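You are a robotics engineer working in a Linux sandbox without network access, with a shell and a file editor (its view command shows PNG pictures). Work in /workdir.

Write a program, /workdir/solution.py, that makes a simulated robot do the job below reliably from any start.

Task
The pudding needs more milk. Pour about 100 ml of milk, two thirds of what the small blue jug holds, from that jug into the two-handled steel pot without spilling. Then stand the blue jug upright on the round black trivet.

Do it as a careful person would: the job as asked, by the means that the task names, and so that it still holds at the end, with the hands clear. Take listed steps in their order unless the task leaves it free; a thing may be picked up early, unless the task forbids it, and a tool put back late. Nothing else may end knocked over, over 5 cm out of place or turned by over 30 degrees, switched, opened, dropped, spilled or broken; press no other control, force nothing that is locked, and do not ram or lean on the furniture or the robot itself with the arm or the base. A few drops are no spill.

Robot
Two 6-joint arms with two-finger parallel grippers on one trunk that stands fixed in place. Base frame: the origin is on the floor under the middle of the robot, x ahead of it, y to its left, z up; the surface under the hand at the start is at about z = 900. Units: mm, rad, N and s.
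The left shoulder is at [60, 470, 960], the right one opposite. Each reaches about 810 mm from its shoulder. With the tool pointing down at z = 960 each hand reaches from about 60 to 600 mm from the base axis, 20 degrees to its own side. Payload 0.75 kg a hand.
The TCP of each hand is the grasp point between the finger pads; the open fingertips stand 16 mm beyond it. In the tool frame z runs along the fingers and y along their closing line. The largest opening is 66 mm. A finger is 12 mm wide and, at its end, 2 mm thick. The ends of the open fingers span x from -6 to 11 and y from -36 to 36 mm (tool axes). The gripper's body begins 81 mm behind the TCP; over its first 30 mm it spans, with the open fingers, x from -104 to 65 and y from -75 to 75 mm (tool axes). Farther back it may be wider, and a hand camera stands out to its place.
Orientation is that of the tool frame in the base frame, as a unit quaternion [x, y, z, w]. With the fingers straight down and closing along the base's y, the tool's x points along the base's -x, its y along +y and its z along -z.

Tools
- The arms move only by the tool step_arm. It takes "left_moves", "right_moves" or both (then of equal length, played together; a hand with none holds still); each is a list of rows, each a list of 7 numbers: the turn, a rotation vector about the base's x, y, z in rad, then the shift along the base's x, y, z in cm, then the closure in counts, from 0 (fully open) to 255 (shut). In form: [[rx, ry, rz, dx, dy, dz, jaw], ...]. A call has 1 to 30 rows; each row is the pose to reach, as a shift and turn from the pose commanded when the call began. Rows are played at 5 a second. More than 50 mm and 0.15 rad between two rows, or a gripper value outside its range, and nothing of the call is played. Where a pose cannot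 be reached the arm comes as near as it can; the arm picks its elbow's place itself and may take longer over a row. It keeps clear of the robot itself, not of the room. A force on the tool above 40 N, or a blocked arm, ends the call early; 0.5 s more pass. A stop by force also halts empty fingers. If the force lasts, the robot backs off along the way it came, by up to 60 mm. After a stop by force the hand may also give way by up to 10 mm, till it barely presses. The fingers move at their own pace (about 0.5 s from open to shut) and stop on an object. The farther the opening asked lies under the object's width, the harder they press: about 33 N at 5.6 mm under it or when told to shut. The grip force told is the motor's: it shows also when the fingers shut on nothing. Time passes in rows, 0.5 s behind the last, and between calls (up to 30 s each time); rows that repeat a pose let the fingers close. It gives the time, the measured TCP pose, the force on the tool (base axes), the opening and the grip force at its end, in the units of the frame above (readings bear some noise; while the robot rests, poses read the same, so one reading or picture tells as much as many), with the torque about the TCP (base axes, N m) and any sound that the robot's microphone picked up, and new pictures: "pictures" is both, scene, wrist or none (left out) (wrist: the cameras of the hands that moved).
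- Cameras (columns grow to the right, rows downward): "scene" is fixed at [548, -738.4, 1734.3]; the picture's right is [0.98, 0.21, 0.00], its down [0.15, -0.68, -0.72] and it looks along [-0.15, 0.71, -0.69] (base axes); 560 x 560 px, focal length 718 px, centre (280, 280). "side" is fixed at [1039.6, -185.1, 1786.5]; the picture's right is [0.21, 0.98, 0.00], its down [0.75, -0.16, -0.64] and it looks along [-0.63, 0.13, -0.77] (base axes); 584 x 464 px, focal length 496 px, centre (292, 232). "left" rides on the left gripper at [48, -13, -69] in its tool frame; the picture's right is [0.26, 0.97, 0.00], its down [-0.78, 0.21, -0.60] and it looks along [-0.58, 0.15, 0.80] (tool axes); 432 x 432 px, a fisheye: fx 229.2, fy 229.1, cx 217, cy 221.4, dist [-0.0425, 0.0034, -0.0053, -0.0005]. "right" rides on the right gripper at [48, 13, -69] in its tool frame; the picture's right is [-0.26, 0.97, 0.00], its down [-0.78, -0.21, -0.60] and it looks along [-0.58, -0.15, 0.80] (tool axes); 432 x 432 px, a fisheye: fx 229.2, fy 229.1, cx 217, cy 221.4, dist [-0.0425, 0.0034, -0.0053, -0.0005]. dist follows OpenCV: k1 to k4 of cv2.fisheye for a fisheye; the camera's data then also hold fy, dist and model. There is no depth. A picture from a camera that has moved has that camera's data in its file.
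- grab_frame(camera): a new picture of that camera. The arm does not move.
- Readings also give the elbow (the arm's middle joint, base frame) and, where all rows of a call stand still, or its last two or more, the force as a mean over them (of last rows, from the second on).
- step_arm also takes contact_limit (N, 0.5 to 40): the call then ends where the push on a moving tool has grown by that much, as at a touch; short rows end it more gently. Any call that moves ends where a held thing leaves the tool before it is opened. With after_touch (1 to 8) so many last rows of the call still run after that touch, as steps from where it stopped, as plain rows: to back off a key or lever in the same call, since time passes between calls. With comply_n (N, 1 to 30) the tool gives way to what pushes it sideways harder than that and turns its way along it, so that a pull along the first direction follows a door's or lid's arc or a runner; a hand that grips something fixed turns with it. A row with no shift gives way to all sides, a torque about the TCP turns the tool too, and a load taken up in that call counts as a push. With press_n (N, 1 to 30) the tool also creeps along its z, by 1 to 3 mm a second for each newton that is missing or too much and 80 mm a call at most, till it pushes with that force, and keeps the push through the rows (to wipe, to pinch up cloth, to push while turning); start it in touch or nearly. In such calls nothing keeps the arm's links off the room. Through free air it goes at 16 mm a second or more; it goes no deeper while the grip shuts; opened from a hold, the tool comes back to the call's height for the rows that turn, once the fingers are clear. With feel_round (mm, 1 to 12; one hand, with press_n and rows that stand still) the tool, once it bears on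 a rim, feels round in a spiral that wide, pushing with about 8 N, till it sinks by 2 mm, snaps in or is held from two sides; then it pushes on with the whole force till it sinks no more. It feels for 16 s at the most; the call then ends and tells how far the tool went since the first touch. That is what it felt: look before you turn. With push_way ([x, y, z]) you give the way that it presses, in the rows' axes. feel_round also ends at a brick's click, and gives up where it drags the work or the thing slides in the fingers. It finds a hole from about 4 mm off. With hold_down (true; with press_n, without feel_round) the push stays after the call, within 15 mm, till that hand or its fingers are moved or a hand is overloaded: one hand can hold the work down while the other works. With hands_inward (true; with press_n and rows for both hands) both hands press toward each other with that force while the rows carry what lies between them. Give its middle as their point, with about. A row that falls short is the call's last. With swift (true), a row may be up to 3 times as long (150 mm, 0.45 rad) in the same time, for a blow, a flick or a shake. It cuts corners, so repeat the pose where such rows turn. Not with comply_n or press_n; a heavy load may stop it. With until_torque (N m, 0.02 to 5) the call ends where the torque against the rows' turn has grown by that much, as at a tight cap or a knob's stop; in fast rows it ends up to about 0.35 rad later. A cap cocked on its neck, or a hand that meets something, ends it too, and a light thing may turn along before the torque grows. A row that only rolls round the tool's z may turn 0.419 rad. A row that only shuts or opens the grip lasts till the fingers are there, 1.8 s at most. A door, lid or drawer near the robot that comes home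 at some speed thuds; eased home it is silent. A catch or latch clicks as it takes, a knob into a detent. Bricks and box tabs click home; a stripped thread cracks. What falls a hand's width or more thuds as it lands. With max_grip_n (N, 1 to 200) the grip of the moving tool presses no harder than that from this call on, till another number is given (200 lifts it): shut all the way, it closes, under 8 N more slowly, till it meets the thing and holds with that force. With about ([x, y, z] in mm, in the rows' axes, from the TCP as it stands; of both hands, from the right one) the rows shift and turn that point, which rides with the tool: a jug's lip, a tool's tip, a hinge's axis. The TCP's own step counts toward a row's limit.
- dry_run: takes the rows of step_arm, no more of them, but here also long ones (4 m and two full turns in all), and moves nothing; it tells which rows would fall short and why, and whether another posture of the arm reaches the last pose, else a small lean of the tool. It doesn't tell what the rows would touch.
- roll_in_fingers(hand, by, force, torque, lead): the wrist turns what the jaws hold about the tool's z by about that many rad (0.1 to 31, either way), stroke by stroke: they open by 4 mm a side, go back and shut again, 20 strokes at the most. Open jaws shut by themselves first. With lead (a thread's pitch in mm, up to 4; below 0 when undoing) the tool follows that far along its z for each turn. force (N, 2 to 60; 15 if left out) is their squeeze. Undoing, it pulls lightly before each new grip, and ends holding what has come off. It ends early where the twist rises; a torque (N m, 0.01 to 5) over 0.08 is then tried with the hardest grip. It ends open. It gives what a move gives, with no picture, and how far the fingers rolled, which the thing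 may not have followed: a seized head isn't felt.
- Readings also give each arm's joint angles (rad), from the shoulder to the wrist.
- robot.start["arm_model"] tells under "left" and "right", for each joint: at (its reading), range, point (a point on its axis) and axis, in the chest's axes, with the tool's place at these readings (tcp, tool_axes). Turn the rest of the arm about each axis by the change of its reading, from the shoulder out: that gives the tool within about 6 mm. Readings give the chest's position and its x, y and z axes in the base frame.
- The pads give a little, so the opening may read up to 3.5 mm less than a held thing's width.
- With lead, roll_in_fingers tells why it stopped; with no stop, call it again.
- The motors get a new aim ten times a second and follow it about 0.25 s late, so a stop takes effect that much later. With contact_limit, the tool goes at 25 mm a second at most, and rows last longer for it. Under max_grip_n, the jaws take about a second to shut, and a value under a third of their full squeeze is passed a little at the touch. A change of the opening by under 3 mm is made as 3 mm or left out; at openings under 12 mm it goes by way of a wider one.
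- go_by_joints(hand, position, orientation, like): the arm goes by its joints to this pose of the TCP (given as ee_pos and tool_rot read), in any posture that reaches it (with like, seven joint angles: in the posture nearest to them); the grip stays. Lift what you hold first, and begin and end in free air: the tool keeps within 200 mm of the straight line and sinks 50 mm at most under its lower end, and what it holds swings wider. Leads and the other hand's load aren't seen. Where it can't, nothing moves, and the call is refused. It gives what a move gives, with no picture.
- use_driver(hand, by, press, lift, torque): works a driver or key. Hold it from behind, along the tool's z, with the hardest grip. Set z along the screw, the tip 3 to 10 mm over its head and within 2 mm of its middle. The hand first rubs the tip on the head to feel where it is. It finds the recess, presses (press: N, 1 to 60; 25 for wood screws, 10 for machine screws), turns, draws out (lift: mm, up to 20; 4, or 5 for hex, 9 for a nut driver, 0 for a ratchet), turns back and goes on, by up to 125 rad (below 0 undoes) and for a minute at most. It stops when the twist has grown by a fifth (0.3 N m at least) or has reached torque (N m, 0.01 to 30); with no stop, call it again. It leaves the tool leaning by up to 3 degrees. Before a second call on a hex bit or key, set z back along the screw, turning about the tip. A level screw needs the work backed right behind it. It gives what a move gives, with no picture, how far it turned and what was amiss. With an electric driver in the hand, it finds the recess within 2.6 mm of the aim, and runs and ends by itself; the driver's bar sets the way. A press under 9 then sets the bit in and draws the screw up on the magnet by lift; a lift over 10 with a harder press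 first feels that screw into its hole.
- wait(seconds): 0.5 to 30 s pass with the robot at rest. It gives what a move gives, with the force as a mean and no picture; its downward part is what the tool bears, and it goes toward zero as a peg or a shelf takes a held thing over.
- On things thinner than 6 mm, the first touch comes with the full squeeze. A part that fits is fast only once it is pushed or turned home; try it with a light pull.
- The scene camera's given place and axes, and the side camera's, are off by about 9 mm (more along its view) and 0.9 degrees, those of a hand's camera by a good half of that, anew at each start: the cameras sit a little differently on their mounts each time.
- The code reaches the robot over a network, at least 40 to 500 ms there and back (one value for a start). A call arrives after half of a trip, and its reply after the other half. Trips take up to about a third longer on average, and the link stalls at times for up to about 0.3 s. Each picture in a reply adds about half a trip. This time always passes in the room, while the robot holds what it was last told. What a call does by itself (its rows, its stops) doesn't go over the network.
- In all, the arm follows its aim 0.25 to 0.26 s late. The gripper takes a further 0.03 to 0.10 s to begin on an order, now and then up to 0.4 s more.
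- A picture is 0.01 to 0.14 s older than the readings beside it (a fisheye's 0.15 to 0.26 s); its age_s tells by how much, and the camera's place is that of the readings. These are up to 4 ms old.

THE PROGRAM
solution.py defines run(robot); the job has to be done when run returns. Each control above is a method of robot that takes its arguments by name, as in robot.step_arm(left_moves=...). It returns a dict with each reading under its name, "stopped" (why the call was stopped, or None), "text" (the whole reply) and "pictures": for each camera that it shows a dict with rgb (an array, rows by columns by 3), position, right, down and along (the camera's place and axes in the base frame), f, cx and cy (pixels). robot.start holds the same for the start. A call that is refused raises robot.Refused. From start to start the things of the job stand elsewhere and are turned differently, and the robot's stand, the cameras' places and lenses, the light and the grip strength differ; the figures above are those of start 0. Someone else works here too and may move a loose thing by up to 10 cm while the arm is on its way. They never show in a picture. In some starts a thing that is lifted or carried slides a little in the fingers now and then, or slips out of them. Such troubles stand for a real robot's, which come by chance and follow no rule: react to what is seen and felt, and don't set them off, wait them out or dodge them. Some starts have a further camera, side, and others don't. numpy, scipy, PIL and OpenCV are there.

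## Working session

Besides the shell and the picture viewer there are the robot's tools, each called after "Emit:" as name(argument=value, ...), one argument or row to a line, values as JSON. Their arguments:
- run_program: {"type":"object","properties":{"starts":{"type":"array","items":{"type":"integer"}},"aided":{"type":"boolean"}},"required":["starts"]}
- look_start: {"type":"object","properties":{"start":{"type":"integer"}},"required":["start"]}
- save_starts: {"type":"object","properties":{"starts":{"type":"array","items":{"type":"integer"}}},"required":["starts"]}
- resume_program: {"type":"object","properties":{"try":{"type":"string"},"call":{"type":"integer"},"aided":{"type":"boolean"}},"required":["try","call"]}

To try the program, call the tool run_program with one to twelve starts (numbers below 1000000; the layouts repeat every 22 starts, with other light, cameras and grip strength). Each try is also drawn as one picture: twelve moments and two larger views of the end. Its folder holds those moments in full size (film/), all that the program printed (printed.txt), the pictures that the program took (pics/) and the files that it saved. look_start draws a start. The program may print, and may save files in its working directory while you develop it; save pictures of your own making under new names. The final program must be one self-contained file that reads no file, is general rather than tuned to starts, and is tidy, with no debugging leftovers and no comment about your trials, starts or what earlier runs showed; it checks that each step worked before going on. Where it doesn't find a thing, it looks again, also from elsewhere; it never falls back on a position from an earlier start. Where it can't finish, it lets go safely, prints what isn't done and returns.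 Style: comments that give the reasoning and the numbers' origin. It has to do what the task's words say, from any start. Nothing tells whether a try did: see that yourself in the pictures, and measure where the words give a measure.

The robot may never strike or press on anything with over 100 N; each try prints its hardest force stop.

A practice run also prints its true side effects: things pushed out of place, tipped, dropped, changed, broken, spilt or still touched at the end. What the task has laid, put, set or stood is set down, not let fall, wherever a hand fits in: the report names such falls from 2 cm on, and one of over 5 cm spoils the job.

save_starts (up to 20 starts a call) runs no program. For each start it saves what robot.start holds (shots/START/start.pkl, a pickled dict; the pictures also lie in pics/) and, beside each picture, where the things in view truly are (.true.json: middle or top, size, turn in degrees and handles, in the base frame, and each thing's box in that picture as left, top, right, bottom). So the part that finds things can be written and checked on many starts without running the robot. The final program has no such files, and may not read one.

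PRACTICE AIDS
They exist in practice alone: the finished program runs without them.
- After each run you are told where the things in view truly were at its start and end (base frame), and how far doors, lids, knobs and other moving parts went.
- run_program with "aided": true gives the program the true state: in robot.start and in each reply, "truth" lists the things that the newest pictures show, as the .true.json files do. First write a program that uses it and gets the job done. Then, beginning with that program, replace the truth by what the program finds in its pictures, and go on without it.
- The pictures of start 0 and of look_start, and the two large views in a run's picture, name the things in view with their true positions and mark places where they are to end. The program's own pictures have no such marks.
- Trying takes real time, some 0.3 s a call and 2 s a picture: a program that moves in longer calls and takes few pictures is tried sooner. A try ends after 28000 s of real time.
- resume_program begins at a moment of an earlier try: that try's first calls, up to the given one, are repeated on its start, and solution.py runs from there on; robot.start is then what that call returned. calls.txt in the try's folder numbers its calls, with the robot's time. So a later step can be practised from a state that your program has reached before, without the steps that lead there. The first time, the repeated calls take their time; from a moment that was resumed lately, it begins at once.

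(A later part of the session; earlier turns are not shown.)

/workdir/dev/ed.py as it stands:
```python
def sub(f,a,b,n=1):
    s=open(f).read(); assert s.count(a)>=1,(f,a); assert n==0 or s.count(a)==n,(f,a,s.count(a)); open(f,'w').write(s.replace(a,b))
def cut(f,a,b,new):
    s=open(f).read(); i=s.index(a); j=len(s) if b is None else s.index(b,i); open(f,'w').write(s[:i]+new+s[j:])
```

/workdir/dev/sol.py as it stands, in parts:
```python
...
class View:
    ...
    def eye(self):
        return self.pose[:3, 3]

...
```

```bash
cd /workdir; cat dev/p2_things.py
```

```text
# ---------------------------------------------------------------------------------------------- the jug
# Its shape, fitted to pictures from all sides: the body's radius over the height, and the handle's middle line.
PROFILE = CubicSpline([1, 6, 14, 22, 30, 38, 48, 58, 68, 78, 86, 93, 98.5],
                      [27.62, 29.31, 31.96, 34.44, 36.56, 37.12, 35.67, 33.46, 31.19, 29.39, 29.42, 30.39, 31.07],
                      bc_type='natural')
HANDLE = np.array([[-28.04, 77.85], [-38.62, 85.73], [-51.77, 86.69], [-65.12, 79.78], [-71.79, 65.57],
                   [-66.65, 49.17], [-50.89, 32.11], [-35.48, 29.3]])
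WALL, GLAZE = 3., 78.  # the wall's thickness; inside, the blue glaze reaches down to this height
LIP, MOUTH, MIDDLE = np.array([37., 0., 100.]), 100 * UP, 60 * UP


def rings(r, z, phi=np.linspace(-np.pi, np.pi, 73)):
    """Level rings round the jug's axis, drawn out toward the spout in the top 25 mm."""
    r, z = np.asarray(r, float)[:, None], np.asarray(z, float)[:, None]
    r = r + 8.51 * np.clip((z - 75) / 25, 0, 1) ** 0.81 * np.exp(-(wrap(phi) / 0.34) ** 2)
    return np.stack([r * np.cos(phi), r * np.sin(phi), z + 0 * phi], -1)


class JugShape:
    """The jug's blue surface. Views are given in the jug's frame."""

    def __init__(self):
        z, a, inner = np.linspace(1, 98.5, 27), np.linspace(0, np.pi, 5)[1:], np.linspace(95, GLAZE, 5)
        r = PROFILE(z)
        self.body = rings(np.r_[r[0] - 4, r[0] - 1, r, r[-1] + WALL / 2 * (np.cos(a) - 1), PROFILE(inner) - WALL],
                          np.r_[0, 0.1, z, 98.5 + WALL / 2 * np.sin(a), inner])
        line, t = CubicSpline(np.arange(8), HANDLE, bc_type='natural'), np.linspace(0, 7, 24)
        n, a = unit(line(t, 1))[:, ::-1] * [1, -1], np.linspace(0, 2 * np.pi, 13)
        xz = line(t)[:, None] + 4.11 * np.cos(a)[None, :, None] * n[:, None]  # the handle is 8 by 12 mm thick
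        self.handle = np.stack([xz[..., 0], 6.22 * np.sin(a) + 0 * xz[..., 0], xz[..., 1]], -1)
        self.normals = [unit(np.cross(np.gradient(G, axis=1), np.gradient(G, axis=0)))
                        for G in (self.body, self.handle)]
        self.normals[1] *= -np.sign(self.normals[1][13, 0, 0])
        self.hull = np.r_[self.body[[1, 12, 29], :72:6].reshape(-1, 3), self.handle[6:20:3, :12:3].reshape(-1, 3)]

    def mask(self, view, zoom=1, inside=False):
        """The pixels that are blue; with inside, also those of the white inside."""
        mask = np.zeros(np.array(view.blue.shape) * zoom, np.uint8)
        body, handle = (np.round(((view.project(G) + 0.5) * zoom - 0.5).clip(-3000, 3000) * 16).astype(np.int32)
                        for G in (self.body, self.handle))
        for uv in (body[:-7], handle):
            for k in range(len(uv) - 1):
                cv2.fillConvexPoly(mask, cv2.convexHull(uv[k:k + 2].reshape(-1, 2)), 1, 8, 4)
        if view.eye[2] > MOUTH[2] and not inside:
            white = np.ones_like(mask)
            for uv in body[-8:]:
                white &= cv2.fillPoly(np.zeros_like(mask), [uv], 1, 8, 4)
            mask &= 1 - white
        return mask

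    def outline(self, view):
        """Points where the blue ends in the picture, and their outward normals there."""
        X, N = [], []
        for G, n in zip((self.body, self.handle), self.normals):
            facing = ((G - view.eye) * n).sum(-1)
            for a, b in ((np.s_[:-1], np.s_[1:]), (np.s_[:, :-1], np.s_[:, 1:])):
                cut = facing[a] * facing[b] < 0
                t = (facing[a][cut] / (facing[a][cut] - facing[b][cut]))[:, None]
                X.append(G[a][cut] * (1 - t) + G[b][cut] * t)
                N.append(n[a][cut] * (1 - t) + n[b][cut] * t)
        X, N = np.concatenate(X), np.concatenate(N)
        uv = view.project(X)
        N = unit(view.project(X + 0.05 * N) - uv + 1e-12)
        mask, seen = self.mask(view, 2), view.shows(uv)
        for d, blue in ((-1.5, 1), (1.5, 0), (3, 0)):
            seen &= map_coordinates(mask, ((uv + d * N) * 2 + 0.5).T[::-1], order=0, cval=2) == blue
        return X[seen], N[seen]


JUG = JugShape()
KNOWN = 0.04  # twist for fits from close by, where neither spout nor handle may show in the outline


def fit_jug(view, J, lean=0.1, twist=0.5):
    """Lays the jug's outline on the blue edges, from a pose that is off by up to 8 mm, lean and twist.

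    Gives the pose and the share of the outline that lies on an edge: over 0.8 for a good fit in plain
    view, under 0.4 for a wrong one.
    """
    def moved(x):
        R = turn(x[:3])
        return J @ frame(R, MIDDLE - R @ MIDDLE + x[3:])

    x = np.zeros(6)
    for reach in np.round(np.geomspace(max(8 * view.scale(apply(J, MIDDLE)), 2), 1.6, 8).clip(2)):
        X, N = JUG.outline(view.within(moved(x)))
        if len(X) < 30:
            return J, 0.
        miss, fall = steepest(view.blue, view.within(moved(x)).project(X), N, reach)
        sharp = fall > max(4., 0.25 * np.percentile(fall, 70))
        x = improve(x, lambda x: (view.within(moved(x)).project(X) * N).sum(1), miss,
                    sharp / (1 + (3 * miss / reach) ** 2) ** 2 / (reach / 2) ** 2, [lean, lean, twist, 25, 25, 25])
    return moved(x), np.mean(sharp & (abs(miss) < 1))


def blueness(view):
    """About 0.4 on the jug and 0 on white or grey things, whatever the light's colour."""
    white = view.soft[view.grey >= np.percentile(view.grey, 70)].mean(0)
    r, g, b = np.moveaxis(view.soft * white.mean() / white, -1, 0)
    return ((b - np.maximum(r, g)) / (b + 15)).astype(np.float32) * view.free


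def match(view, blue, J, span):
    """Slides the jug's silhouette by up to span mm to where it covers the blue best: the overlap and that pose."""
    mask = JUG.mask(view.within(J))
    x, y, w, h = cv2.boundingRect(mask)
    if min(w, h) < 8:
        return 0., J
    n = int(span * view.scale(apply(J, MIDDLE))) + 1
    shape = np.pad(mask[y:y + h, x:x + w], 5).astype(np.float32)

    def total(image, weight):
        window = np.pad(image.astype(np.float32), n + 5)[y:y + h + 2 * n + 10, x:x + w + 2 * n + 10]
        return cv2.matchTemplate(window, weight, cv2.TM_CCORR)

    either = np.maximum(total(view.free, shape) + total(blue, 1 - shape), 0.35 * shape.sum())
    _, overlap, _, (dx, dy) = cv2.minMaxLoc(total(blue, shape) / either)
    R = turn(np.cross(*view.ray(np.array([[0, 0], [dx - n, dy - n]]) + [x + w / 2, y + h / 2])))
    return overlap, pivoted(J, R, view.eye)


def refind_jug(view, guesses, span, twist=0.5):
    """The best fit from among rough guesses, which may be off by span across the view."""
    blue = np.clip(6 * blueness(view) - 0.5, 0, 1)
    matches = sorted((match(view, blue, J, span) for J in guesses), key=lambda m: -m[0])
    return max((fit_jug(view, J, twist=twist) for _, J in matches[:3]), key=lambda fit: fit[1])


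def find_jug(view, base):
    """The jug standing at the height base anywhere in the picture: its pose (or None) and the fit's share."""
    blue = blueness(view)
    core = cv2.morphologyEx((blue > 0.22).astype(np.uint8), cv2.MORPH_OPEN, np.ones((3, 3)))
    count, labels, stats, middles = cv2.connectedComponentsWithStats(
        cv2.morphologyEx(core, cv2.MORPH_CLOSE, np.ones((9, 9))))
    found = [(0., None, 0.)]
    for k in range(1, count):
        spot = view.on_plane(middles[k], base + MIDDLE[2])
        size = stats[k, cv2.CC_STAT_AREA] / view.scale(spot) ** 2  # the whole jug shows about 6000 square mm
        if not 500 < size < 20000 or not all(a < c < b for c, (a, b) in zip(spot, AREA)):
            continue
        share, tries = np.clip(2.5 * blue / np.percentile(blue[labels == k], 70) - 0.6, 0, 1), []
        for yaw in rad(np.arange(0, 360, 15)):
            middle = spot
            for span in (45, 12):
                overlap, J = match(view, share, frame(rz(yaw), middle - MIDDLE), span)
                middle = view.on_plane(view.project(apply(J, MIDDLE)), spot[2])
            tries.append((overlap, frame(rz(yaw), middle - MIDDLE)))
        for overlap, J in sorted(tries, key=lambda t: -t[0])[:4]:
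            if overlap > 0.4:
                J, quality = fit_jug(view, J, lean=0.05)
                found.append((quality * match(view, share, J, 0)[0], J, quality))
    return max(found, key=lambda f: f[0])[1:]


def milk_level(view, J):
    """The height at which the jug's shaded far wall meets the milk, or None if no such edge shows.

    The wall is darkest just over the milk. Farther down, the edge of a shadow on the milk may be stronger.
    """
    local, z = view.within(J), np.arange(8, GLAZE - 4, 0.5)
    X = rings(PROFILE(z) - WALL, z, heading(-local.eye) + np.linspace(-0.7, 0.7, 29))
    uv = local.project(X)
    seen = local.shows(uv) & (norm(local.on_plane(uv, MOUTH[2])[..., :2], axis=-1) < 26.5)  # through the mouth
    grey, both = sample(view.grey, uv), seen[:-6] & seen[6:]
    darkest = z[np.argmin([np.median(row[some]) if some.sum() > 8 else np.inf for row, some in zip(grey, seen)])]
    rise = ((grey[:-6] - grey[6:]) * both).sum(1) / np.maximum(both.sum(1), 12)
    k, step = summit(rise[None] * (z[3:-3] > darkest - 9))
    return z[3] + 0.5 * k[0] if step[0] > 0.1 else None


# --------------------------------------------------------------------------------------- pot and trivet
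RIM_Z, RIM_IN, RIM_OUT, PUDDING_Z = 1001., 105., 115.5, 938.  # the pot's flanged rim, and what is in it
EAR_Z, EAR_R, EAR_AT = 985., 46., 111.  # its handles are loops of this radius, this far from its middle
TRIVET_Z, TRIVET_R = 918., 90.
GRID, BORDER = 2., 60  # views from above: mm a pixel, and the pixels by which they exceed AREA


def from_above(view, z):
    """The level plane at the height z as the view shows it: its points, their grey, and which are seen."""
    x, y = (np.arange(a - GRID * BORDER, b + GRID * BORDER, GRID) for a, b in AREA)
    X = np.stack(np.broadcast_arrays(x[:, None], y[None], z), -1)
    uv = view.project(X)
    seen = view.shows(uv) & (unit(X - view.eye) @ view.pose[:3, 2] > 0.45)
    return X, sample(view.grey, uv), cv2.erode(seen.astype(np.uint8), np.ones((3, 3)))


def edges(grey, seen, strong):
    """The gradient as a complex number, of a size that levels off at 1 for strong edges."""
    g = (cv2.Sobel(grey, cv2.CV_32F, 0, 1) + 1j * cv2.Sobel(grey, cv2.CV_32F, 1, 0)) / 8 * seen
    return g / np.sqrt(abs(g) ** 2 + strong ** 2)


def ring_mean(image, r0, r1, order=0):
    """The mean over a ring round each pixel. Of edges, order 1 takes the outward part; of their squares,
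    order 2 takes how much more they run along the ring than across it."""
    n = int(r1 / GRID) + 1
    d = GRID * (np.arange(-n, n + 1)[:, None] + 1j * np.arange(-n, n + 1)[None])
    ring = (abs(d) >= r0) & (abs(d) <= r1)
    kernel = ring * np.exp(1j * order * np.angle(d)) / ring.sum()
    return sum(cv2.filter2D(part(image).astype(np.float32), -1, part(kernel), borderType=cv2.BORDER_CONSTANT)
               for part in (np.real, np.imag))


def peak(X, score, least, near):
    """The best place in AREA, or within 13 cm of near: as far as a thing may be moved and misjudged."""
    X, score = X[BORDER:-BORDER, BORDER:-BORDER], score[BORDER:-BORDER, BORDER:-BORDER]
    score = score if near is None else score * (norm((X - near) * FLAT, axis=-1) < 130)
    return X[np.unravel_index(score.argmax(), score.shape)] if score.max() > least else None


SIZES = (0.91, 0.955, 1., 1.045, 1.09)  # a camera that is a few degrees off shows things that much off in size


def find_pot(view, near=None):
    """The middle of the pot's rim, or None.

    What the steel mirrors varies, but three circles over one another stay: the flange's band of fine lines,
    the light pudding's edge against the wall, and the shadow round the foot.
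    """
    X, grey, seen = from_above(view, RIM_Z)
    fine = edges(grey - cv2.GaussianBlur(grey, (0, 0), 3), seen, 0.03) ** 2
    rim = np.max([ring_mean(fine, s * RIM_IN - 1, s * RIM_OUT + 2, 2) for s in SIZES], 0)
    pudding = -ring_mean(edges(*from_above(view, PUDDING_Z)[1:], 0.015), 88, 102, 1)
    foot = ring_mean(edges(*from_above(view, COUNTER + 3)[1:], 0.015), 104, 122, 1)
    score = rim / np.maximum(ring_mean(seen, RIM_IN, RIM_OUT), 0.6) + (pudding + foot) / 2
    return peak(X, score, 0.6 if near is None else 0.4, near)


def find_trivet(view, near=None):
    """The middle of the trivet's top: a dark ring on the light counter. None if not in view."""
    X, grey, seen = from_above(view, TRIVET_Z - 3)
    g = edges(grey, seen, 0.06)
    score = np.max([ring_mean(g, s * TRIVET_R - 3, s * TRIVET_R + 4, 1) /
                    np.maximum(ring_mean(seen, s * TRIVET_R - 3, s * TRIVET_R + 4), 0.45) for s in SIZES], 0)
    middle = peak(X, score, 0.6, near)
    return None if middle is None else middle + 3 * UP


def find_ears(view, pot):
    """The heading of the line through the pot's handles: where two loops of glints stand out from its wall."""
    headings = rad(np.arange(0, 180, 3))
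    arc = level(np.linspace(-1.2, 1.2, 15))[:, None] * np.arange(EAR_R - 14, EAR_R + 4, 1.5)[:, None] + [EAR_AT, 0, 0]
    uv = view.project(np.einsum('hij,arj->hari', rz(np.r_[headings, headings + np.pi]), arc) + pot * FLAT + EAR_Z * UP)
    slope = abs(np.diff(sample(view.grey, uv), axis=2)).mean(2) * view.shows(uv).all(2)
    return headings[(slope / (slope + 0.03)).mean(1).reshape(2, -1).sum(0).argmax()]


def find_bare(view, J):
    """Places on the counter that are over 5 cm from its edge and from all things but the jug."""
    X, grey, seen = from_above(view, COUNTER)
    plain = (seen > 0) & (abs(edges(cv2.GaussianBlur(grey, (0, 0), 1), seen, 0.03)) < 0.75)
    plain &= grey > np.percentile(grey[plain], 75) - 0.7
    jug = cv2.dilate(JUG.mask(view.within(J), inside=True), np.ones((3, 3)), iterations=int(12 * view.scale(J[:3, 3])))
    hidden = sample(jug, view.project(X)) > 0
    _, labels = cv2.connectedComponents(cv2.erode(plain.astype(np.uint8), np.ones((5, 5))))
    beside = labels[(norm((X - J[:3, 3]) * FLAT, axis=-1) < 120) & (labels > 0)]
    if not len(beside):
        return np.zeros((0, 3))
    top = cv2.dilate((labels == np.bincount(beside).argmax()).astype(np.uint8), np.ones((5, 5)))
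    outline = cv2.fillConvexPoly(np.zeros_like(top), cv2.convexHull(cv2.findNonZero(top)), 1)
    room = GRID * cv2.distanceTransform(top | (outline & hidden), cv2.DIST_L2, 5)
    return X[::3, ::3][room[::3, ::3] > 50]
```

```bash
cd /workdir; cat dev/p3_plan.py
```

```text
# ------------------------------------------------------------------------------------------------ plans
# A state of the jug is x, y and z of its mouth, the heading of its spout, and its tilt toward the spout.
# A hold is a hand's pose in the jug's frame. Merits and costs are mm of room to spare.
Hold = namedtuple('Hold', 'side grasp cost pours')
Leg = namedtuple('Leg', 'merit hold path keys')
BACK = 85.  # this far back along the fingers their tips are 5 cm over the jug
LIFT = 18.  # how high the jug is carried: clear of the arm's 1 cm of sag, but with little way to fall if it slips
CLEAR, PLENTY, HOPELESS = 22., 20., -60.  # the least distance from the pot; merits that leave no wish, or no hope


def posed(state):
    R = rz(state[..., 3]) @ ry(state[..., 4])
    return frame(R, state[..., :3] - R @ MOUTH)


def state_of(J):
    return np.r_[apply(J, MOUTH), heading(J[:3, 1]) - np.pi / 2, np.arctan2(-J[2, 0], J[2, 2])]


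def raised(state, d):
    return state + d * np.eye(5)[2]


def between(keys, n):
    return np.concatenate([np.linspace(a, b, n + 1)[1:] for a, b in zip(keys, keys[1:])])


def standing(places, tilts=(0,)):
    """The jug's states with its foot on these places, at 24 headings each."""
    return np.array([[*(place + rz(yaw) @ ry(angle) @ MOUTH), yaw, angle]
                     for place in places for yaw in rad(np.arange(0, 360, 15)) for angle in tilts]).reshape(-1, 5)


def pinch(side, where, hand, lean):
    """A pinch of the wall, where degrees from the spout, with the tool leaning along the wall to either hand.

    The pads lie 15 mm under the rim, where the neck is straight enough for them not to creep, and 5 degrees
    outward like the wall below. The lean, toward the camera's side, keeps the wrist within reach. Only a
    pinch abreast of the spout that leans toward it ends up level, and out of the stream, when pouring.
    """
    R = rz(rad(where - 90)) @ rx(rad(5)) @ ry(hand * rad(lean)) @ np.diag([hand, -hand, -1.])
    cost = 3 * (hand == SENSE[side]) + 3 * (abs(where) in (45, 135)) + (lean - 20)  # the camera sees best outside
    return Hold(side, frame(R, 27.3 * level(rad(where)) + 84.5 * UP), cost, where == 90 * hand)


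# From 21 degrees of lean on, the inner finger's edge meets the rim, unless it comes to lie in the spout.
HOLDS = [pinch(side, sign * where, hand * sign, lean) for side in SHOULDER for sign in (1, -1)
         for where, hand, lean in [*itertools.product(range(45, 136, 15), (1, -1), [20]), (60, 1, 26)]]


def ease_at(holds, states):
    """For each hold and state of the standing jug: the room for coming, gripping and lifting."""
    M = posed(states) @ np.array([hold.grasp for hold in holds])[:, None]
    M = np.array([M, backed(M, BACK), shifted(M, LIFT * UP)])
    left = np.array([[hold.side == 'left'] for hold in holds])
    return np.minimum(np.where(left, ease(M, 'left'), ease(M, 'right')).min(0), PLENTY)


class Goal:
    """Where a leg is to end. A kind of goal lists its ways to end as their keys, their room and their costs."""

    def __init__(self):
        self.known = {}

    def ends(self, hold):
        """The best few ways to end with this hold."""
        name = hold.side, hold.pours, hold.grasp.tobytes()
        if name not in self.known:
            ways = [(min(room, PLENTY), cost, keys) for keys, room, cost in self.ways(hold) if room > HOPELESS]
            self.known[name] = sorted(ways, key=lambda way: way[1] - way[0])[:10]
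        return self.known[name]


class Standing(Goal):
    """Standing the jug in one of these states."""

    def __init__(self, states, costs=0.):
        super().__init__()
        self.states, self.costs = states, costs + np.zeros(len(states))

    def ways(self, hold):
        M = posed(self.states) @ hold.grasp
        room = ease(np.array([M, backed(M, 45), shifted(M, LIFT * UP)]), hold.side).min(0)
        return zip(np.stack([raised(self.states, LIFT), self.states], 1), room, self.costs)


class Pouring(Goal):
    """Tilting the jug over the pot, from well before the first drop up to the last tilt."""

    def __init__(self, pot, first, last):
        super().__init__()
        self.pot, self.first = pot, first
        self.tilts = np.r_[first - rad(14), np.linspace(first - rad(4), last, 4)]

    def state(self, hold, yaw, offset, angle):
        """The lip offset from the pot's middle toward the shoulder, and as low as the rim lets jug and hand go."""
        R = rz(yaw) @ ry(angle)
        lowest = ((np.r_[JUG.hull, apply(hold.grasp, HAND_HULL)] - LIP) @ R[2]).min()
        offset = offset + 280 * max(self.first - rad(4) - angle, 0)  # 5 mm a degree nearer while nothing can run yet
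        lip = self.pot + offset * unit((SHOULDER[hold.side] - self.pot) * FLAT) + (CLEAR + 4 - lowest) * UP
        return np.r_[lip + R @ (MOUTH - LIP), yaw, angle]

    def ways(self, hold):
        """The spout points back at the shoulder, some 25 degrees off that line so that the wrist stays bent."""
        home = (SHOULDER[hold.side] - self.pot) * FLAT
        for off, offset, near in itertools.product((15, 25, 35), (15, 30, 45), (420, 470)) if hold.pours else ():
            yaw = heading(home) + SENSE[hold.side] * rad(off)
            entry = self.pot + max(norm(home) - near, 120) * unit(home) + (MOUTH[2] + CLEAR + 10) * UP
            keys = np.array([np.r_[entry, yaw, rad(12)], *(self.state(hold, yaw, offset, t) for t in self.tilts)])
            yield keys, ease(posed(keys) @ hold.grasp, hold.side).min(), 0.3 * (offset - 15) + 0.1 * abs(off - 25)


class Planner:
    """Chooses hand, hold and route so that the arm stays at ease and everything clears the pot."""

    def __init__(self, pot, ears, trivet, bare):
        self.pot, self.ears, self.trivet = pot, [pot + s * EAR_AT * level(ears) for s in (1, -1)], trivet
        bare = bare[(self.clearance(bare) > 75) & (norm((bare - trivet) * FLAT, axis=1) > TRIVET_R + 75)]
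        left, right = (norm((bare - S) * FLAT, axis=1) for S in SHOULDER.values())
        # Places to change the grip at: the best for both arms alike, and those that favour either.
        picks = {np.maximum(left + bias, right - bias).argmin() for bias in (-70, -35, 0, 35, 70) if len(bare)}
        stops = standing(bare[sorted(picks)])
        self.stops = stops[self.clearance(apply(posed(stops), JUG.hull)).min(1) > CLEAR]

    def clearance(self, X):
        """How far points are from the pot, taken as three upright cylinders."""
        parts = [(self.pot, RIM_OUT), *((ear, EAR_R) for ear in self.ears)]
        return np.maximum(np.min([norm((X - c) * FLAT, axis=-1) - r for c, r in parts], 0), X[..., 2] - RIM_Z)

    def floor(self, states):
        """The least height of the carried jug's mouth; it has risen over the trivet 2 cm before the foot gets there."""
        near = np.clip((TRIVET_R + 80 - norm((states[..., :3] - self.trivet) * FLAT, axis=-1)) / 30, 0, 1)
        return COUNTER + near * (TRIVET_Z - COUNTER) + LIFT + MOUTH[2]

    def distance(self, hold, J):
        """How near jug and hand come to the pot in these poses of the jug."""
        return self.clearance(np.concatenate([apply(J, JUG.hull), apply(J @ hold.grasp, HAND_HULL)], -2)).min()

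    def route(self, hold, start, end):
        """The best way from start to the keys of end: turning either way round, bowed toward the shoulder or not.

        The jug stays low and upright for as much of the way as pot and reach allow.
        """
        short, share, legs = wrap(end[0, 3] - start[3]), np.linspace(0, 1, 33), []
        low, high, share = (start, end[0], share) if start[2] < end[0, 2] else (end[0], start, 1 - share)
        for spun, bow, climb in itertools.product((short, short - np.sign(short) * 2 * np.pi), (0, 60, 120),
                                                  ((0.85, 1), (0.5, 1), (0, 1), (0, 0.5))):
            keys = end + (start[3] + spun - end[0, 3]) * np.eye(5)[3]
            middle = (start + keys[0]) / 2
            middle[:3] += bow * unit((SHOULDER[hold.side] - middle[:3]) * FLAT)
            middle[0] = max(middle[0], min(start[0], end[0, 0]))  # not out over the counter's edge
            path = np.r_[[start], between([start, middle, keys[0]], 16)]
            path[:, 2] = np.maximum(np.interp(share, climb, [low[2], high[2]]), self.floor(path))
            path[:, 4] = np.interp(share, climb, [low[4], high[4]])
            J = posed(np.r_[path, between(keys, 4)])
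            M = J @ hold.grasp
            if abs(np.diff(inverse(M, hold.side), axis=0)).max() < 0.6:  # else a roll joint would pass its end
                room = ease(M, hold.side)
                # A tight spot at the start is the same for all routes; only what is tighter still counts.
                room = room[room < room[:2].min() - 2].min(initial=min(room[len(path):].min(), PLENTY))
                cost = 0.02 * bow + 0.5 * abs(spun) + 6 * (1.85 - sum(climb))
                legs.append(Leg(room - cost - 5 * max(CLEAR - self.distance(hold, J), 0), hold, path, keys))
        return max(legs, key=lambda leg: leg.merit, default=Leg(-np.inf, hold, None, None))

    def direct(self, holds, start, goal, held=False):
        """The best single leg. The room at its two ends bounds its merit, so only few routes need to be tried."""
        options = []
        for hold, here in zip(holds, [PLENTY] if held else ease_at(holds, start[None])[:, 0]):
            if here > HOPELESS:
                options += [(room, cost + hold.cost + PLENTY - here, hold, keys) for room, cost, keys in goal.ends(hold)]
        best = Leg(-np.inf, None, None, None)
        for room, cost, hold, keys in sorted(options, key=lambda option: option[1] - option[0])[:30]:
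            if room - cost > best.merit + 2:
                leg = self.route(hold, start, keys)
                best = max(best, leg._replace(merit=min(room, leg.merit) - cost), key=lambda leg: leg.merit)
        return best

    def plan(self, holds, start, goal, held):
        """The next leg, and whether it ends at the goal rather than at a place to change the grip.

        What the legs lack of PLENTY adds up, and each change of grip has to be worth its while.
        """
        best = self.direct(holds, start, goal, held)
        if best.merit >= 0 or not len(self.stops):
            return best, True
        change, final, merit = PLENTY + 18, True, best.merit
        onward = np.array([self.direct(HOLDS, stop, goal).merit for stop in self.stops])
        at_stop = ease_at(HOLDS, self.stops) - [[hold.cost] for hold in HOLDS]
        hops = np.minimum(at_stop[:, :, None], at_stop[:, None]).max(0)
        onward = np.maximum(onward, (hops + onward).max(1) - change) - change  # or by way of a second stop
        for stop, rest in sorted(zip(self.stops, onward), key=lambda pair: -pair[1]):
            if PLENTY + rest > merit + 2:
                leg = self.direct(holds, start, Standing(stop[None]), held)
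                if leg.merit + rest > merit:
                    best, final, merit = leg, False, leg.merit + rest
        return best, final
```

```bash
cd /workdir; sed -n 1,270p dev/p4_job.py
```

```text
# ---------------------------------------------------------------------------------------------- the job
WANTED, STATED, SLACK = 100., 150., 15.  # ml: to be poured, in the jug as the task says, and "about"
# From the jug's shape: the ml under each level, and the tilt at which it runs over with so many ml in it.
LEVELS = [10, 20, 30, 40, 50, 60, 70], [2, 28, 60, 96, 130, 160, 185]
BRIM = [20, 50, 100, 150, 190], rad([79.7, 72.7, 63.5, 54, 44])
PARK = {side: frame(np.diag([-1., 1, -1]), [300, S[1], 1160]) for side, S in SHOULDER.items()}  # beside the work
SHALLOW = 91.  # pads higher than this on the wall sit on the flared rim, where the jug creeps
ON_TRIVET = 52.  # this far off the trivet's middle, the jug's foot is still 1 cm inside its edge


class Hand(Arm):
    """An arm with its camera, and with what it has learnt about its own errors."""

    def __init__(self, robot, side):
        super().__init__(robot, side)
        self.mount, self.open_pictures = nominal_mount(side), [robot.start['pictures'][side]]
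        self.askew, self.offset = np.eye(3), np.zeros(3)
        self.unlucky = []  # where it was when something went wrong; the next look is taken from elsewhere
        # While it rests to watch: the straight edges of all its pictures, and how far off it saw the jug last.
        self.lines, self.drift = [], np.eye(4)

    def look(self, calibrate=False):
        picture = self.robot.grab_frame(camera=self.side)['pictures'][self.side]
        if self.opening > 64:
            self.open_pictures.append(picture)
        if calibrate:
            mount, share = find_mount(self.open_pictures[-6:], self.side)
            if share < 0.5:
                raise Hitch(f'cannot make out the {self.side} fingers')
            self.mount = mount
        view = View(picture, self.mount)
        # The lens is dark from 60 degrees off its axis, and the finger rail fills the picture's foot.
        y, x = (np.indices(view.free.shape) - view.c[::-1, None, None]) / view.f[0]
        view = view.without(finger_mask(view, self.opening) | (np.hypot(x, y) > 1) | (y > 0.63))
        return view.at(self.pose @ self.mount)

    def righted(self, M, R):
        """A pose that this hand's camera gives, turned about the TCP: its place is read well, its bearing is not."""
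        return pivoted(M, R, self.pose[:3, 3])

    def look_level(self):
        view = self.look()
        return view.at(self.righted(view.pose, plumb(straight_edges(view))))

    def face(self, target, distance, elevation, high):
        """Brings the camera to where it shows target high rad above the picture's middle, clear of the fingers."""
        poses, merits = [], []
        for aside, up in itertools.product(rad([0, 15, -15, 30, -30, 50, -50]), (UP, -UP)):
            along = -np.cos(elevation) * level(self.toward(target) + aside) - np.sin(elevation) * UP
            right = unit(np.cross(along, up))
            camera = frame(np.array([right, np.cross(along, right), along]).T @ rx(-high), target - distance * along)
            poses.append(camera @ inv(self.mount))
            headroom = apply(poses[-1], OPEN_HULL)[:, 2].min() - ALOFT
            failures = sum(gap(poses[-1], M) < 50 for M in self.unlucky)
            merits.append(min(ease(poses[-1], self.side), PLENTY + headroom, PLENTY) - 15 * abs(aside) - 20 * failures)
        self.jaw, self.lines, self.drift = OPEN, [], np.eye(4)
        self.swing(poses[np.argmax(merits)])

    def park(self):
        if gap(self.pose, PARK[self.side]) > 40:
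            self.swing(PARK[self.side])

    def learn(self, read, R):
        """Notes that a jug which is read so is truly turned as R. The joints' play and sag turn with the arm's plane."""
        Z = rz(self.toward(read[:3, 3]))
        self.askew = Z.T @ read[:3, :3] @ R.T @ Z

    def as_read(self, J):
        Z = rz(self.toward(J[:3, 3]))
        return shifted(pivoted(J, Z @ self.askew @ Z.T, apply(J, MOUTH)), self.offset)

    def as_true(self, J):
        Z = rz(self.toward(J[:3, 3]))
        return shifted(pivoted(J, Z @ self.askew.T @ Z.T, apply(J, MOUTH)), -self.offset)


class Job:
    def __init__(self, robot):
        self.robot, self.hands = robot, {side: Hand(robot, side) for side in SHOULDER}
        self.aims = {camera: None for camera in ('scene', 'side') if camera in robot.start['pictures']}
        self.jug = self.pot = self.ears = self.trivet = None
        self.bare, self.scouted = np.zeros((0, 3)), False  # free places on the counter; whether a hand has looked
        self.hand = self.hold = None  # the hand that is at the jug, and its hold once it has shut
        self.way_back = None  # while the jug is over the pot: how it leaves
        self.full, self.left = None, STATED  # ml in the jug at first, and now
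        self.gauged = False  # whether a hand has looked into the jug since it was found or last poured from
        self.misread = 0.  # by how much the tilt was overrated in an earlier pour
        self.troubled = False  # whether a hitch has yet to be recovered from

    # ---- seeing

    def fixed_view(self, camera):
        return View(self.robot.grab_frame(camera=camera)['pictures'][camera], self.aims[camera])

    def views(self):
        """The fixed cameras; these again with the free hands out of their way; then those hands' own cameras."""
        yield from map(self.fixed_view, self.aims)
        free = [hand for hand in self.hands.values() if hand is not self.hand]
        for hand in free:
            hand.park()
        yield from map(self.fixed_view, self.aims)
        for hand in free:
            for x, y in (450, 250), (500, 100), (400, 0):
                hand.face(np.array([x, -SENSE[hand.side] * y, COUNTER]), 400, rad(55), rad(22))
                yield hand.look_level()
            hand.park()

    def search(self, find, name):
        for view in self.views():
            found = find(view)
            if found is not None:
                return found
        raise Stuck(f'no camera shows {name}')

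    def off_trivet(self, J):
        return np.inf if self.trivet is None else norm((J[:3, 3] - self.trivet) * FLAT)

    def upright(self, hand, J):
        """The true pose of a standing jug that a hand reads as J."""
        J = hand.righted(J, turn(np.cross(J[:3, 2], UP)))
        return shifted(J, ((TRIVET_Z if self.off_trivet(J) < TRIVET_R else COUNTER) - J[2, 3]) * UP)

    @staticmethod
    def standing_jug(view):
        J, share = find_jug(view, COUNTER)
        return J if share > 0.6 and tilt(J) < 0.25 else None

    def sight(self, hand, view, guess=None):
        """Finds the standing jug in a hand's view, first near the guess. Notes its true pose, gives the one read."""
        J, share = (None, 0) if guess is None else refind_jug(view, [guess], 30)
        if share < 0.7:
            J = self.standing_jug(view)
            J, share = (J, 0) if J is None else fit_jug(view, J)
        if share < 0.6 or tilt(J) > 0.25:
            self.jug = None
            raise Hitch('the jug is not standing where it was')
        self.jug = self.upright(hand, J)
        return J

    def gauge(self, expected):
        """A look into the standing jug, just steep enough to see its far wall down to the milk: the ml, or None."""
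        hand = self.hands[nearest(self.jug[:3, 3])]
        self.make_way(hand)
        depth = MOUTH[2] - np.interp(expected, *LEVELS[::-1])
        hand.face(apply(self.jug, MOUTH), 190, np.arctan((depth + 18) / 58), rad(18))
        view = hand.look()
        height = milk_level(view, self.sight(hand, view))
        return None if height is None else np.interp(height, *LEVELS)

    def check_milk(self):
        """Sees how much is in the jug. A glint may pass for the milk's edge, so a surprise has to show twice."""
        seen = self.gauge(self.left)
        if seen is None or abs(seen - self.left) > 12:
            first, seen = seen, self.gauge(self.left - 25)
            if seen is None or first is not None and abs(seen - first) > 10:
                seen = self.left
        if self.full is None:  # a level that belies the task's "two thirds" by over a sixth is the likelier error
            self.full = self.left = seen if abs(seen - STATED) < 25 else STATED
        elif self.left < self.full:
            self.misread += (np.interp(self.left, *BRIM) - np.interp(seen, *BRIM)) / 2  # half: it may not recur
            self.left = seen
        self.gauged = True

    def survey(self):
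        """Brings the places of pot and trivet up to date. Tells whether the trivet was seen.

        A fixed camera is aimed a degree or two wrong, some cm at its distance. The hands know better where
        the jug is, so the camera's aim is first set right by the jug.
        """
        pot = trivet = None
        for camera in self.aims:
            view = self.fixed_view(camera)
            J, share = refind_jug(view, [self.jug], 70)
            if share > 0.6:
                seen, known = (unit(apply(M, MIDDLE) - view.eye) for M in (J, self.jug))
                self.aims[camera] = pivoted(view.pose, turn(np.cross(seen, known)), view.eye)
            if self.aims[camera] is not None:
                view = view.at(self.aims[camera])
                if self.hold is None and view.eye[0] > self.jug[0, 3]:  # from before it, the counter's edge is blurred
                    self.bare = np.r_[self.bare, find_bare(view, self.jug)]
                view = view.without(JUG.mask(view.within(self.jug), inside=True))
                pot = find_pot(view) if pot is None else pot
                trivet = find_trivet(view) if trivet is None else trivet
            if self.hold is not None and pot is not None and trivet is not None:
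                break
        self.pot, self.trivet = self.pot if pot is None else pot, self.trivet if trivet is None else trivet
        return trivet is not None

    def scout(self):
        """A hand looks at the pot's handles and at the counter before it, which the fixed cameras may not see."""
        hand = self.hands[nearest(self.pot)]
        self.make_way(hand)
        hand.face(self.pot * FLAT + [-150, 30 * SENSE[hand.side], COUNTER], 390, rad(52), rad(24))
        view = hand.look_level()
        self.pot = find_pot(view, self.pot)
        if self.pot is None:
            raise Hitch('the pot is not where it was')
        self.ears, self.bare = find_ears(view, self.pot), np.r_[self.bare, find_bare(view, self.jug)]
        self.scouted = True

    def look_round(self):
        """Finds whatever is not known, at first or after a surprise."""
        if self.jug is None:
            self.jug, self.gauged = self.search(self.standing_jug, 'the jug standing'), False
        if self.hold is None and not self.gauged:
            self.check_milk()
        self.survey()
        if self.pot is None:
            self.pot = self.search(find_pot, 'the pot')
        if self.trivet is None:
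            self.trivet = self.search(find_trivet, 'the trivet')
        if self.hold is None and not self.scouted:
            self.scout()

    # ---- handling

    def other(self, hand):
        return next(other for other in self.hands.values() if other is not hand)

    def make_way(self, hand):
        self.other(hand).park()

    def held(self):
        """The pose of the held jug as its arm reads it."""
        return self.hand.pose @ inv(self.hold.grasp)

    def pick(self, hold):
        """Comes down over the jug's wall in steps, each aimed by a new picture, then shuts and lifts."""
        hand, planned = self.hands[hold.side], self.jug
        self.make_way(hand)
        hand.jaw = OPEN
        hand.swing(backed(planned @ hold.grasp, BACK))
        J = self.sight(hand, hand.look(calibrate=True), planned)
        if gap(self.jug, planned) > 30 or norm(rotvec(self.jug, planned)) > 0.3:
            return  # it has been moved, so another hold may be better
        self.hand, hand.jaw = hand, AJAR
        for back in (45, 20, 0):  # the tips are 12 mm over the rim, 12 mm under it, and home
            true = self.upright(hand, J)  # noted before the last step, in which a finger might nudge it
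            hand.learn(J, true[:3, :3])
            hand.offset = apply(J, MOUTH) - apply(true, MOUTH)
            hand.trace([backed(J @ hold.grasp, back)], step=6)
            hand.settle(1.5)
            aimed, (J, share) = J, fit_jug(hand.look(), J, twist=KNOWN)
            if share < 0.45 or gap(J @ hold.grasp, aimed @ hold.grasp) > 12:
                raise Hitch('the jug shifted under the fingers')
        hand.grip(SHUT)
        if not 2 < hand.opening < 12:
            raise Hitch('the fingers did not shut on the wall')
        self.hold = hold._replace(grasp=inv(J) @ hand.pose, cost=0)
        self.check_hold()
        self.carry([raised(state_of(true), LIFT)], step=5)
        hand.settle(3.)
        self.check_hold()

    def check_hold(self):
        """Sees how the jug lies in the fingers by now."""
        hand, J = self.hand, self.held()
        view = hand.look()
        fit, share = fit_jug(view, J, twist=KNOWN)
        if share < 0.7:
            guesses = [shifted(J @ pivoted(np.eye(4), ry(a), MOUTH), -d * UP) for a in (0, -0.25, 0.25) for d in (0, 15)]
            fit, share = max((fit, share), refind_jug(view, guesses, 20, KNOWN), key=lambda f: f[1])
        grasp = inv(fit) @ hand.pose
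        if share > 0.45 and abs(norm(grasp[:2, 3]) - 28) < 8 and grasp[2, 3] < 114:  # the wall is between the tips
            self.hold = self.hold._replace(grasp=grasp)
        elif hand.opening < 2:
            self.hold = None
            raise Hitch('the jug has slipped out of the fingers')
        self.jug = hand.as_true(self.held())
```

```bash
cd /workdir; sed -n 270,520p dev/p4_job.py; cat dev/wrap.py; cat dev/summ.py
```

```text
    @property
    def slid(self):
        return self.hold is not None and self.hold.grasp[2, 3] > SHALLOW

    def carry(self, states, **pace):
        self.hand.trace([self.hand.as_read(J) @ self.hold.grasp for J in posed(np.array(states))], **pace)
        self.jug = self.hand.as_true(self.held())

    def set_down(self, state):
        self.carry([raised(state, 14)], step=6)
        self.hand.settle(2.)
        self.hand.touch_down(50)
        self.let_go()

    def let_go(self):
        """Opens, draws the fingers off the wall without brushing it, and sees that the jug stands."""
        hand, grasp, J = self.hand, self.hold.grasp, self.held()
        self.hold = None
        hand.grip(AJAR)
        J, share = fit_jug(hand.look(), J, twist=KNOWN)
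        if share > 0.5:
            hand.trace([backed(frame(hand.pose[:3, :3], (J @ grasp)[:3, 3]), 12)], step=5)
        self.withdraw()
        self.sight(hand, hand.look(), J)

    def withdraw(self):
        """Draws the empty hand back along its tapered fingers, which sweeps nothing, till the tips are 3 cm over a jug."""
        hand = self.hand
        base = TRIVET_Z if self.off_trivet(hand.pose) < TRIVET_R else COUNTER
        hand.trace([backed(hand.pose, max(base + MOUTH[2] + 50 - hand.pose[2, 3], 1))], step=8)
        self.hand = None

    def planner(self):
        return Planner(self.pot, self.ears, self.trivet, self.bare)

    def bring(self, goal):
        """Takes one step toward the goal: picks the jug up, or carries it. Gives the leg once it is at the goal."""
        held = self.hold is not None
        if self.slid and self.put_down_here():
            return None
        leg, final = self.planner().plan([self.hold] if held else HOLDS, state_of(self.jug), goal, held)
        if leg.merit < 2 * HOPELESS:
            if held:
                self.put_down_here()
            self.scouted = False
            raise Hitch('the arms cannot reach far enough')
        if not held:
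            self.pick(leg.hold)
            return None
        way = np.cumsum(norm(np.diff(leg.path[:, :3], axis=0), axis=1))
        looks = np.linspace(0, way[-1], int(way[-1] / 90) + 2)[1:-1]  # at least every 9 cm
        planned = np.array([self.pot, self.trivet])
        for part in np.split(leg.path, np.unique(np.searchsorted(way, looks)) + 1):
            self.carry(part, step=7, twist=0.05)
            self.check_hold()
            if self.slid and self.put_down_here():
                return None
            self.survey()
            if norm([self.pot, self.trivet] - planned, axis=1).max() > 30:
                return None  # one of them has been moved
        if not final:
            self.set_down(leg.keys[-1])
        return leg if final else None

    def put_down_here(self):
        """Stands the jug on what is under it, just inside or outside the trivet's edge. Not if the pot is too near."""
        off, state = self.off_trivet(self.jug), state_of(self.jug)
        base, safe = (TRIVET_Z, min(off, TRIVET_R - 25)) if off < TRIVET_R else (COUNTER, max(off, TRIVET_R + 42))
        place = self.jug[:3, 3] + (safe - off) * level(heading(self.jug[:3, 3] - self.trivet))
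        state = np.r_[place[:2], base + MOUTH[2], state[3], 0]
        if self.planner().distance(self.hold, posed(state)) < CLEAR / 2:
            return False
        self.set_down(state)
        return True

    # ---- pouring

    def watch(self, watcher):
        """The jug's true tilt, as the idle hand sees it from the side. The holding arm learns from it."""
        hand, view = self.hand, watcher.look()
        J = refind_jug(view, [self.jug, watcher.drift @ self.jug], 45)[0]
        hidden = finger_mask(view.within(J @ self.hold.grasp), hand.opening)
        J, share = fit_jug(view.without(hidden), J)
        if share < 0.55:
            raise Hitch('the idle hand cannot make out the jug')
        pot = self.pot + apply(J, LIP) - apply(self.jug, LIP) + rings([RIM_OUT + 10] * 2, [5, COUNTER - RIM_Z])
        for X in apply(J @ self.hold.grasp, OPEN_HULL), apply(J, JUG.hull), pot:  # their edges are not square
            cv2.fillConvexPoly(hidden, cv2.convexHull(view.project(X.reshape(-1, 3)).astype(np.int32)), 1)
        watcher.lines.append(straight_edges(view.without(hidden)))
        R = plumb(np.concatenate(watcher.lines))
        hand.learn(self.held(), R @ J[:3, :3])
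        self.jug = hand.as_true(self.held())
        watcher.drift = J @ inv(self.jug)
        view = view.without(JUG.mask(view.within(J), inside=True))
        pot = find_pot(view.at(watcher.righted(view.pose, R)), self.pot)
        if pot is not None and norm(pot - self.pot) > 50:  # from so low, its distance is judged only to 3 cm
            self.pot = pot
            raise Hitch('the pot is not where it was')
        return state_of(self.jug)[4]

    def pour(self):
        """Tilts the jug, 4 degrees a second, to where no more than the rest stays in it. Repeating this does no harm."""
        if self.slid:
            self.hold = self.hold._replace(pours=False)  # so the plan will have it stood down and gripped anew
        goal = Pouring(self.pot, np.interp(self.left, *BRIM), np.interp(self.full - WANTED, *BRIM) + self.misread)
        leg = self.bring(goal)
        if leg is None or self.slid:
            return
        hand, watcher, keys = self.hand, self.other(self.hand), leg.keys
        self.way_back = keys[:3], hand.askew
        self.carry(between(keys[:2], 4), step=9, twist=0.04)
        self.survey()
        if norm(self.pot - goal.pot) > 30:
            raise Hitch('the pot is not where it was')
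        watcher.face(self.pot + 70 * UP + 15 * level(hand.toward(self.pot)), 290, rad(30), rad(22))
        angle, self.gauged = self.watch(watcher), False
        for state in [*keys[2:-1], *(keys[-1] - rad(short) * np.eye(5)[4] for short in (2.5, 0, 0, 0))]:
            if angle < state[4] - rad(0.5):
                self.carry([state], step=6, twist=0.015)
                angle = self.watch(watcher)
        self.robot.wait(seconds=5)
        self.left = np.interp(self.misread - max(angle, self.watch(watcher)), -BRIM[1], BRIM[0])
        self.leave_pot()

    def leave_pot(self):
        """Tips the jug back over the pot, lets the last drop fall there, and takes it out from over the rim."""
        (entry, ready, brim), askew = self.way_back
        angle = state_of(self.hand.as_true(self.held()))[4]
        if angle > brim[4]:
            self.carry([brim], step=6, twist=0.04)
            self.robot.wait(seconds=1.5)
        self.make_way(self.hand)
        self.hand.askew = askew
        self.carry([ready, entry] if angle > ready[4] else [entry], step=9, twist=0.05)
        self.way_back = None
        self.check_hold()

    def stand(self):
        """Stands the jug on the trivet, in its middle if the arm reaches that.

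        Else the jug goes up to 3 cm toward the shoulder, and then leans that way too: each degree brings the
        wrist 4.5 mm nearer. It would topple from 30 degrees; from 12 it sinks upright against the opened fingers.
        """
        trivet = self.trivet
        places = trivet + np.outer((0, 10, 20, 30), unit((SHOULDER[nearest(trivet)] - trivet) * FLAT))
        states = standing(places, rad([0, 3, 6, 9, 12]))
        ends = apply(posed(states), [[0, 0, 0], [-18, 0, 0]])  # the foot's middle, and that of jug and handle
        off = norm((ends - trivet) * FLAT, axis=-1).max(1)
        leg = self.bring(Standing(states[off < 40], (0.5 * off + 3 * np.degrees(states[:, 4]))[off < 40]))
        if leg is None:
            return
        if not self.survey():
            view = self.hand.look_level()
            self.trivet = find_trivet(view.without(JUG.mask(view.within(self.jug), inside=True)), trivet)
        if self.trivet is not None and norm(self.trivet - trivet) < 20:
            self.set_down(leg.keys[-1] + np.r_[self.trivet - trivet, 0, 0])

    # ---- the whole

    @property
    def poured(self):
        return 0. if self.full is None else self.full - self.left

    @property
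    def placed(self):
        return self.hold is None and self.jug is not None and self.off_trivet(self.jug) < ON_TRIVET

    def work(self):
        """Looks, and does the next thing that is due. Tells whether all is done."""
        self.look_round()
        if self.poured < WANTED - SLACK:
            self.pour()
        elif not self.placed:
            self.stand()
        else:
            return True
        return False

    def leave_off(self):
        """Stands the jug down if it is still held, else parks the hands. Tells whether they are parked."""
        if self.hold is None:
            for hand in self.hands.values():
                hand.park()
            return True
        if not self.put_down_here():
            stops = self.planner().stops
            if not len(stops):
                raise Stuck('there is no place to stand the jug')
            leg = self.bring(Standing(stops))
            if leg is not None:
                self.set_down(leg.keys[-1])
        return False

    def recover(self):
        """Gets back to a state that can be planned from."""
        for hand in self.hands.values():
            hand.unlucky.append(hand.pose)
        if self.hold is not None and self.way_back is not None:
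            self.leave_pot()
        elif self.hold is not None:
            self.check_hold()
        elif self.hand is not None:
            self.way_back = self.jug = None
            if 1 < self.hand.opening < 20:
                self.hand.grip(AJAR)
            self.withdraw()
        self.troubled = False

    def persist(self, step, hitches):
        """Repeats a step till it is done, through so many hitches at the most."""
        for _ in range(50):
            try:
                if self.troubled:
                    self.recover()
                if step():
                    return
            except Hitch as hitch:
                print(f'Hitch: {hitch}.')
                self.troubled, hitches = True, hitches - 1
                if hitches < 0:
                    break
        raise Stuck('trying again does not help')


def run(robot):
    job = Job(robot)
    for step, hitches in (job.work, 10), (job.leave_off, 5):
        try:
            job.persist(step, hitches)
        except Stuck as reason:
            print(f'Giving up: {reason}.')
    amount_right = abs(job.poured - WANTED) <= SLACK
    print(f"{'Done' if amount_right else 'Not done'}: about {job.poured:.0f} of {WANTED:.0f} ml are poured.")
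    print('Done: the jug stands on the trivet.' if job.placed else 'Not done: the jug does not stand on the trivet.')
# dev wrapper: logs every call and the Job's steps
import sys, os, time, pickle, traceback; sys.path.insert(0,'/workdir/dev')
import sol
from dbg2 import *
class Spy:
    def __init__(s,robot):
        s._r=robot; s.start=robot.start; s.Refused=robot.Refused; s.log=[('start',{},robot.start)]; s.f=open('log.txt','a'); s.truth={}; s.t=0; s.fmax=0; s.note(robot.start)
    def note(s,r):
        for t in r.get('truth',[]) or []:
            if 'centre' in t: s.truth[t['name']]=t
        s.t=r.get('time_s',s.t)
        for h in ('left','right'):
            if h+'_contact_force' in r: s.fmax=max(s.fmax,norm(r[h+'_contact_force']))
    def __getattr__(s,n):
        def call(*a,**k):
            r=getattr(s._r,n)(*a,**k); s.log.append((n,k,r)); s.note(r); return r
        return call
    def say(s,*a): print(len(s.log)-1,f'{s.t:.0f}s',*a,file=s.f,flush=True)
    def save(s): pickle.dump(s.log,open('log.pkl','wb'))
def brief(x):
    if isinstance(x,sol.Leg): return f"Leg({x.merit:.0f} {x.hold and x.hold.side} {x.hold and show(x.hold.grasp)} to {None if x.keys is None else x.keys[-1]})"
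    if isinstance(x,tuple): return '('+', '.join(brief(y) for y in x)+')'
    if isinstance(x,np.ndarray) and x.shape==(4,4): return show(x)
    if isinstance(x,np.ndarray) and x.shape==(3,3): return str(deg(Rotation.from_matrix(x).as_rotvec()))
    if isinstance(x,np.ndarray) and x.size>8: return f'array{x.shape}'
    if isinstance(x,(float,np.floating)): return f'{x:.3f}'
    return str(x)
def run(robot):
    R=Spy(robot); jobs=[]; depth=[0]
    def tap(owner,name,extra=None,top=False):
        f=getattr(owner,name)
        def g(*a,**k):
            depth[0]+=not isinstance(owner,type) and owner is sol
            try: r=f(*a,**k)
            except sol.Hitch as h: R.say('  !',name,h); raise
            finally: depth[0]-=not isinstance(owner,type) and owner is sol
            if depth[0]==0: R.say(name,brief(r),extra(*a) if extra else '')
            if name in ('look',): R.log[-1][2]['view']=(r.pose,a[0].mount,a[0].opening)
            return r
        setattr(owner,name,g)
    def tj(j=None):
        t=R.truth.get('milk jug'); return '' if t is None else f"| true {t['centre']} yaw {t.get('yaw')} tilt {t.get('tilt')}"
    def mine(j): 
        if j.jug is None: return 'no jug'
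        f,R.fmax=R.fmax,0
        return f"mid {apply(j.jug,[-18.4,0,50]).round()} yaw {deg(heading(-j.jug[:3,0])):.0f} tilt {deg(tilt(j.jug)):.1f} {tj()} F{f:.0f}"
    for n in ('fit_jug','refind_jug','find_jug','plumb','find_pot','find_trivet','find_mount','milk_level','find_bare','find_ears'): tap(sol,n)
    tap(sol.Planner,'plan')
    tap(sol.Job,'sight',lambda j,*a: mine(j)); tap(sol.Job,'gauge'); tap(sol.Job,'check_milk',lambda j: f'full {j.full:.0f} left {j.left:.0f} misread {deg(j.misread):.1f}')
    tap(sol.Job,'survey',lambda j: f"pot {j.pot} trivet {j.trivet} | {[R.truth.get(n,{}).get('centre') for n in ('steel pot','trivet')]}")
    tap(sol.Job,'check_hold',lambda j: f"{not j.slid} grasp {show(j.hold.grasp)} open {j.hand.opening} askew {deg(Rotation.from_matrix(j.hand.askew).as_rotvec())} {j.hand.offset} {mine(j)}")
    tap(sol.Job,'watch',lambda j,*w: f"deg {deg(state_of(j.jug)[4]):.1f} lip {(apply(j.jug,LIP)-j.pot).round()} askew {deg(Rotation.from_matrix(j.hand.askew).as_rotvec())} {j.hand.offset} {mine(j)}")
    tap(sol.Arm,'touch_down',lambda h,m: f"{h.pose[:3,3]} {h.reply[h.side+'_contact_force']}")
    tap(sol.Hand,'face',lambda h,*a: f"{h.side} {show(h.pose)} ease {ease(h.pose,h.side):.0f}")
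    look=sol.Hand.look
    def look2(h,*a,**k):
        v=look(h,*a,**k); R.log[-1][2]['view']=(v.pose,h.mount,h.opening); R.log[-1][2]['by']=sys._getframe(1).f_code.co_name; return v
    sol.Hand.look=look2
    hook=globals().get('HOOK')
    if hook: hook(R)
    t0=time.process_time()
    try: sol.run(R)
    except Exception: R.say(traceback.format_exc()); raise
    finally: R.say('cpu',round(time.process_time()-t0)); R.save()
import sys,re,glob
# one-paragraph digest of each run
for pat in sys.argv[1:]:
  for d in sorted(glob.glob(f'/workdir/runs/{pat}*')):
    try: L=open(d+'/log.txt').read().splitlines()
    except OSError: continue
    out=[]; fmax=0; last=''
    for l in L:
        w=l.split()
        if len(w)<3: continue
        m=re.search(r' F(\d+)$',l); fmax=max(fmax,int(m[1])) if m else fmax
        if w[2]=='plan':
            m=re.search(r'Leg\((\S+) (\w+)',l); s=f"{m[2][0]}{m[1]}{'' if 'True' in l else '>'}"; out.append(s)
        elif w[2]=='gauge': out.append('G'+w[3][:5])
        elif w[2]=='!': out.append('!'+' '.join(w[3:8])+f'@{w[0]}')
        elif w[2]=='check_hold' and 'False' in w[3:5]: out.append(f'slid@{w[0]}')
        elif w[2]=='watch': last=re.search(r'deg (\S+)',l)[1]+'/'+l.split('tilt')[-1].split()[0]+' lip'+re.search(r'lip (\[.*?\])',l)[1].replace(' ','')
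        elif w[2]=='touch_down': out.append('td')
        elif w[2]=='cpu': out.append(f'{w[1]} cpu{w[3]}')
        elif 'Traceback' in l: out.append('CRASH')
    print(d.split('/')[-1],' '.join(out),'| tilt',last,'F',fmax)
```

```bash
cd /workdir/dev; python - <<'E'
from ed import *
sub('p4_job.py',"""                if self.hold is None and view.eye[0] > self.jug[0, 3]:  # from before it, the counter's edge is blurred
""","""                # A camera that looks at the counter's front would take that for more of its top.
                if self.hold is None and view.eye[0] > self.jug[0, 3]:
""")
E
./mk.sh dev; awk 'length>120{print FILENAME": "FNR": "length}' p1_base.py p2_things.py p3_plan.py p4_job.py; python -m pyflakes sol.py 2>&1 | head
```

```text
p1_base.py: 79: 122
p1_base.py: 381: 127
p3_plan.py: 170: 121
p4_job.py: 64: 121
p4_job.py: 262: 121
p4_job.py: 298: 123
p4_job.py: 373: 121
python3.13: No module named pyflakes
```

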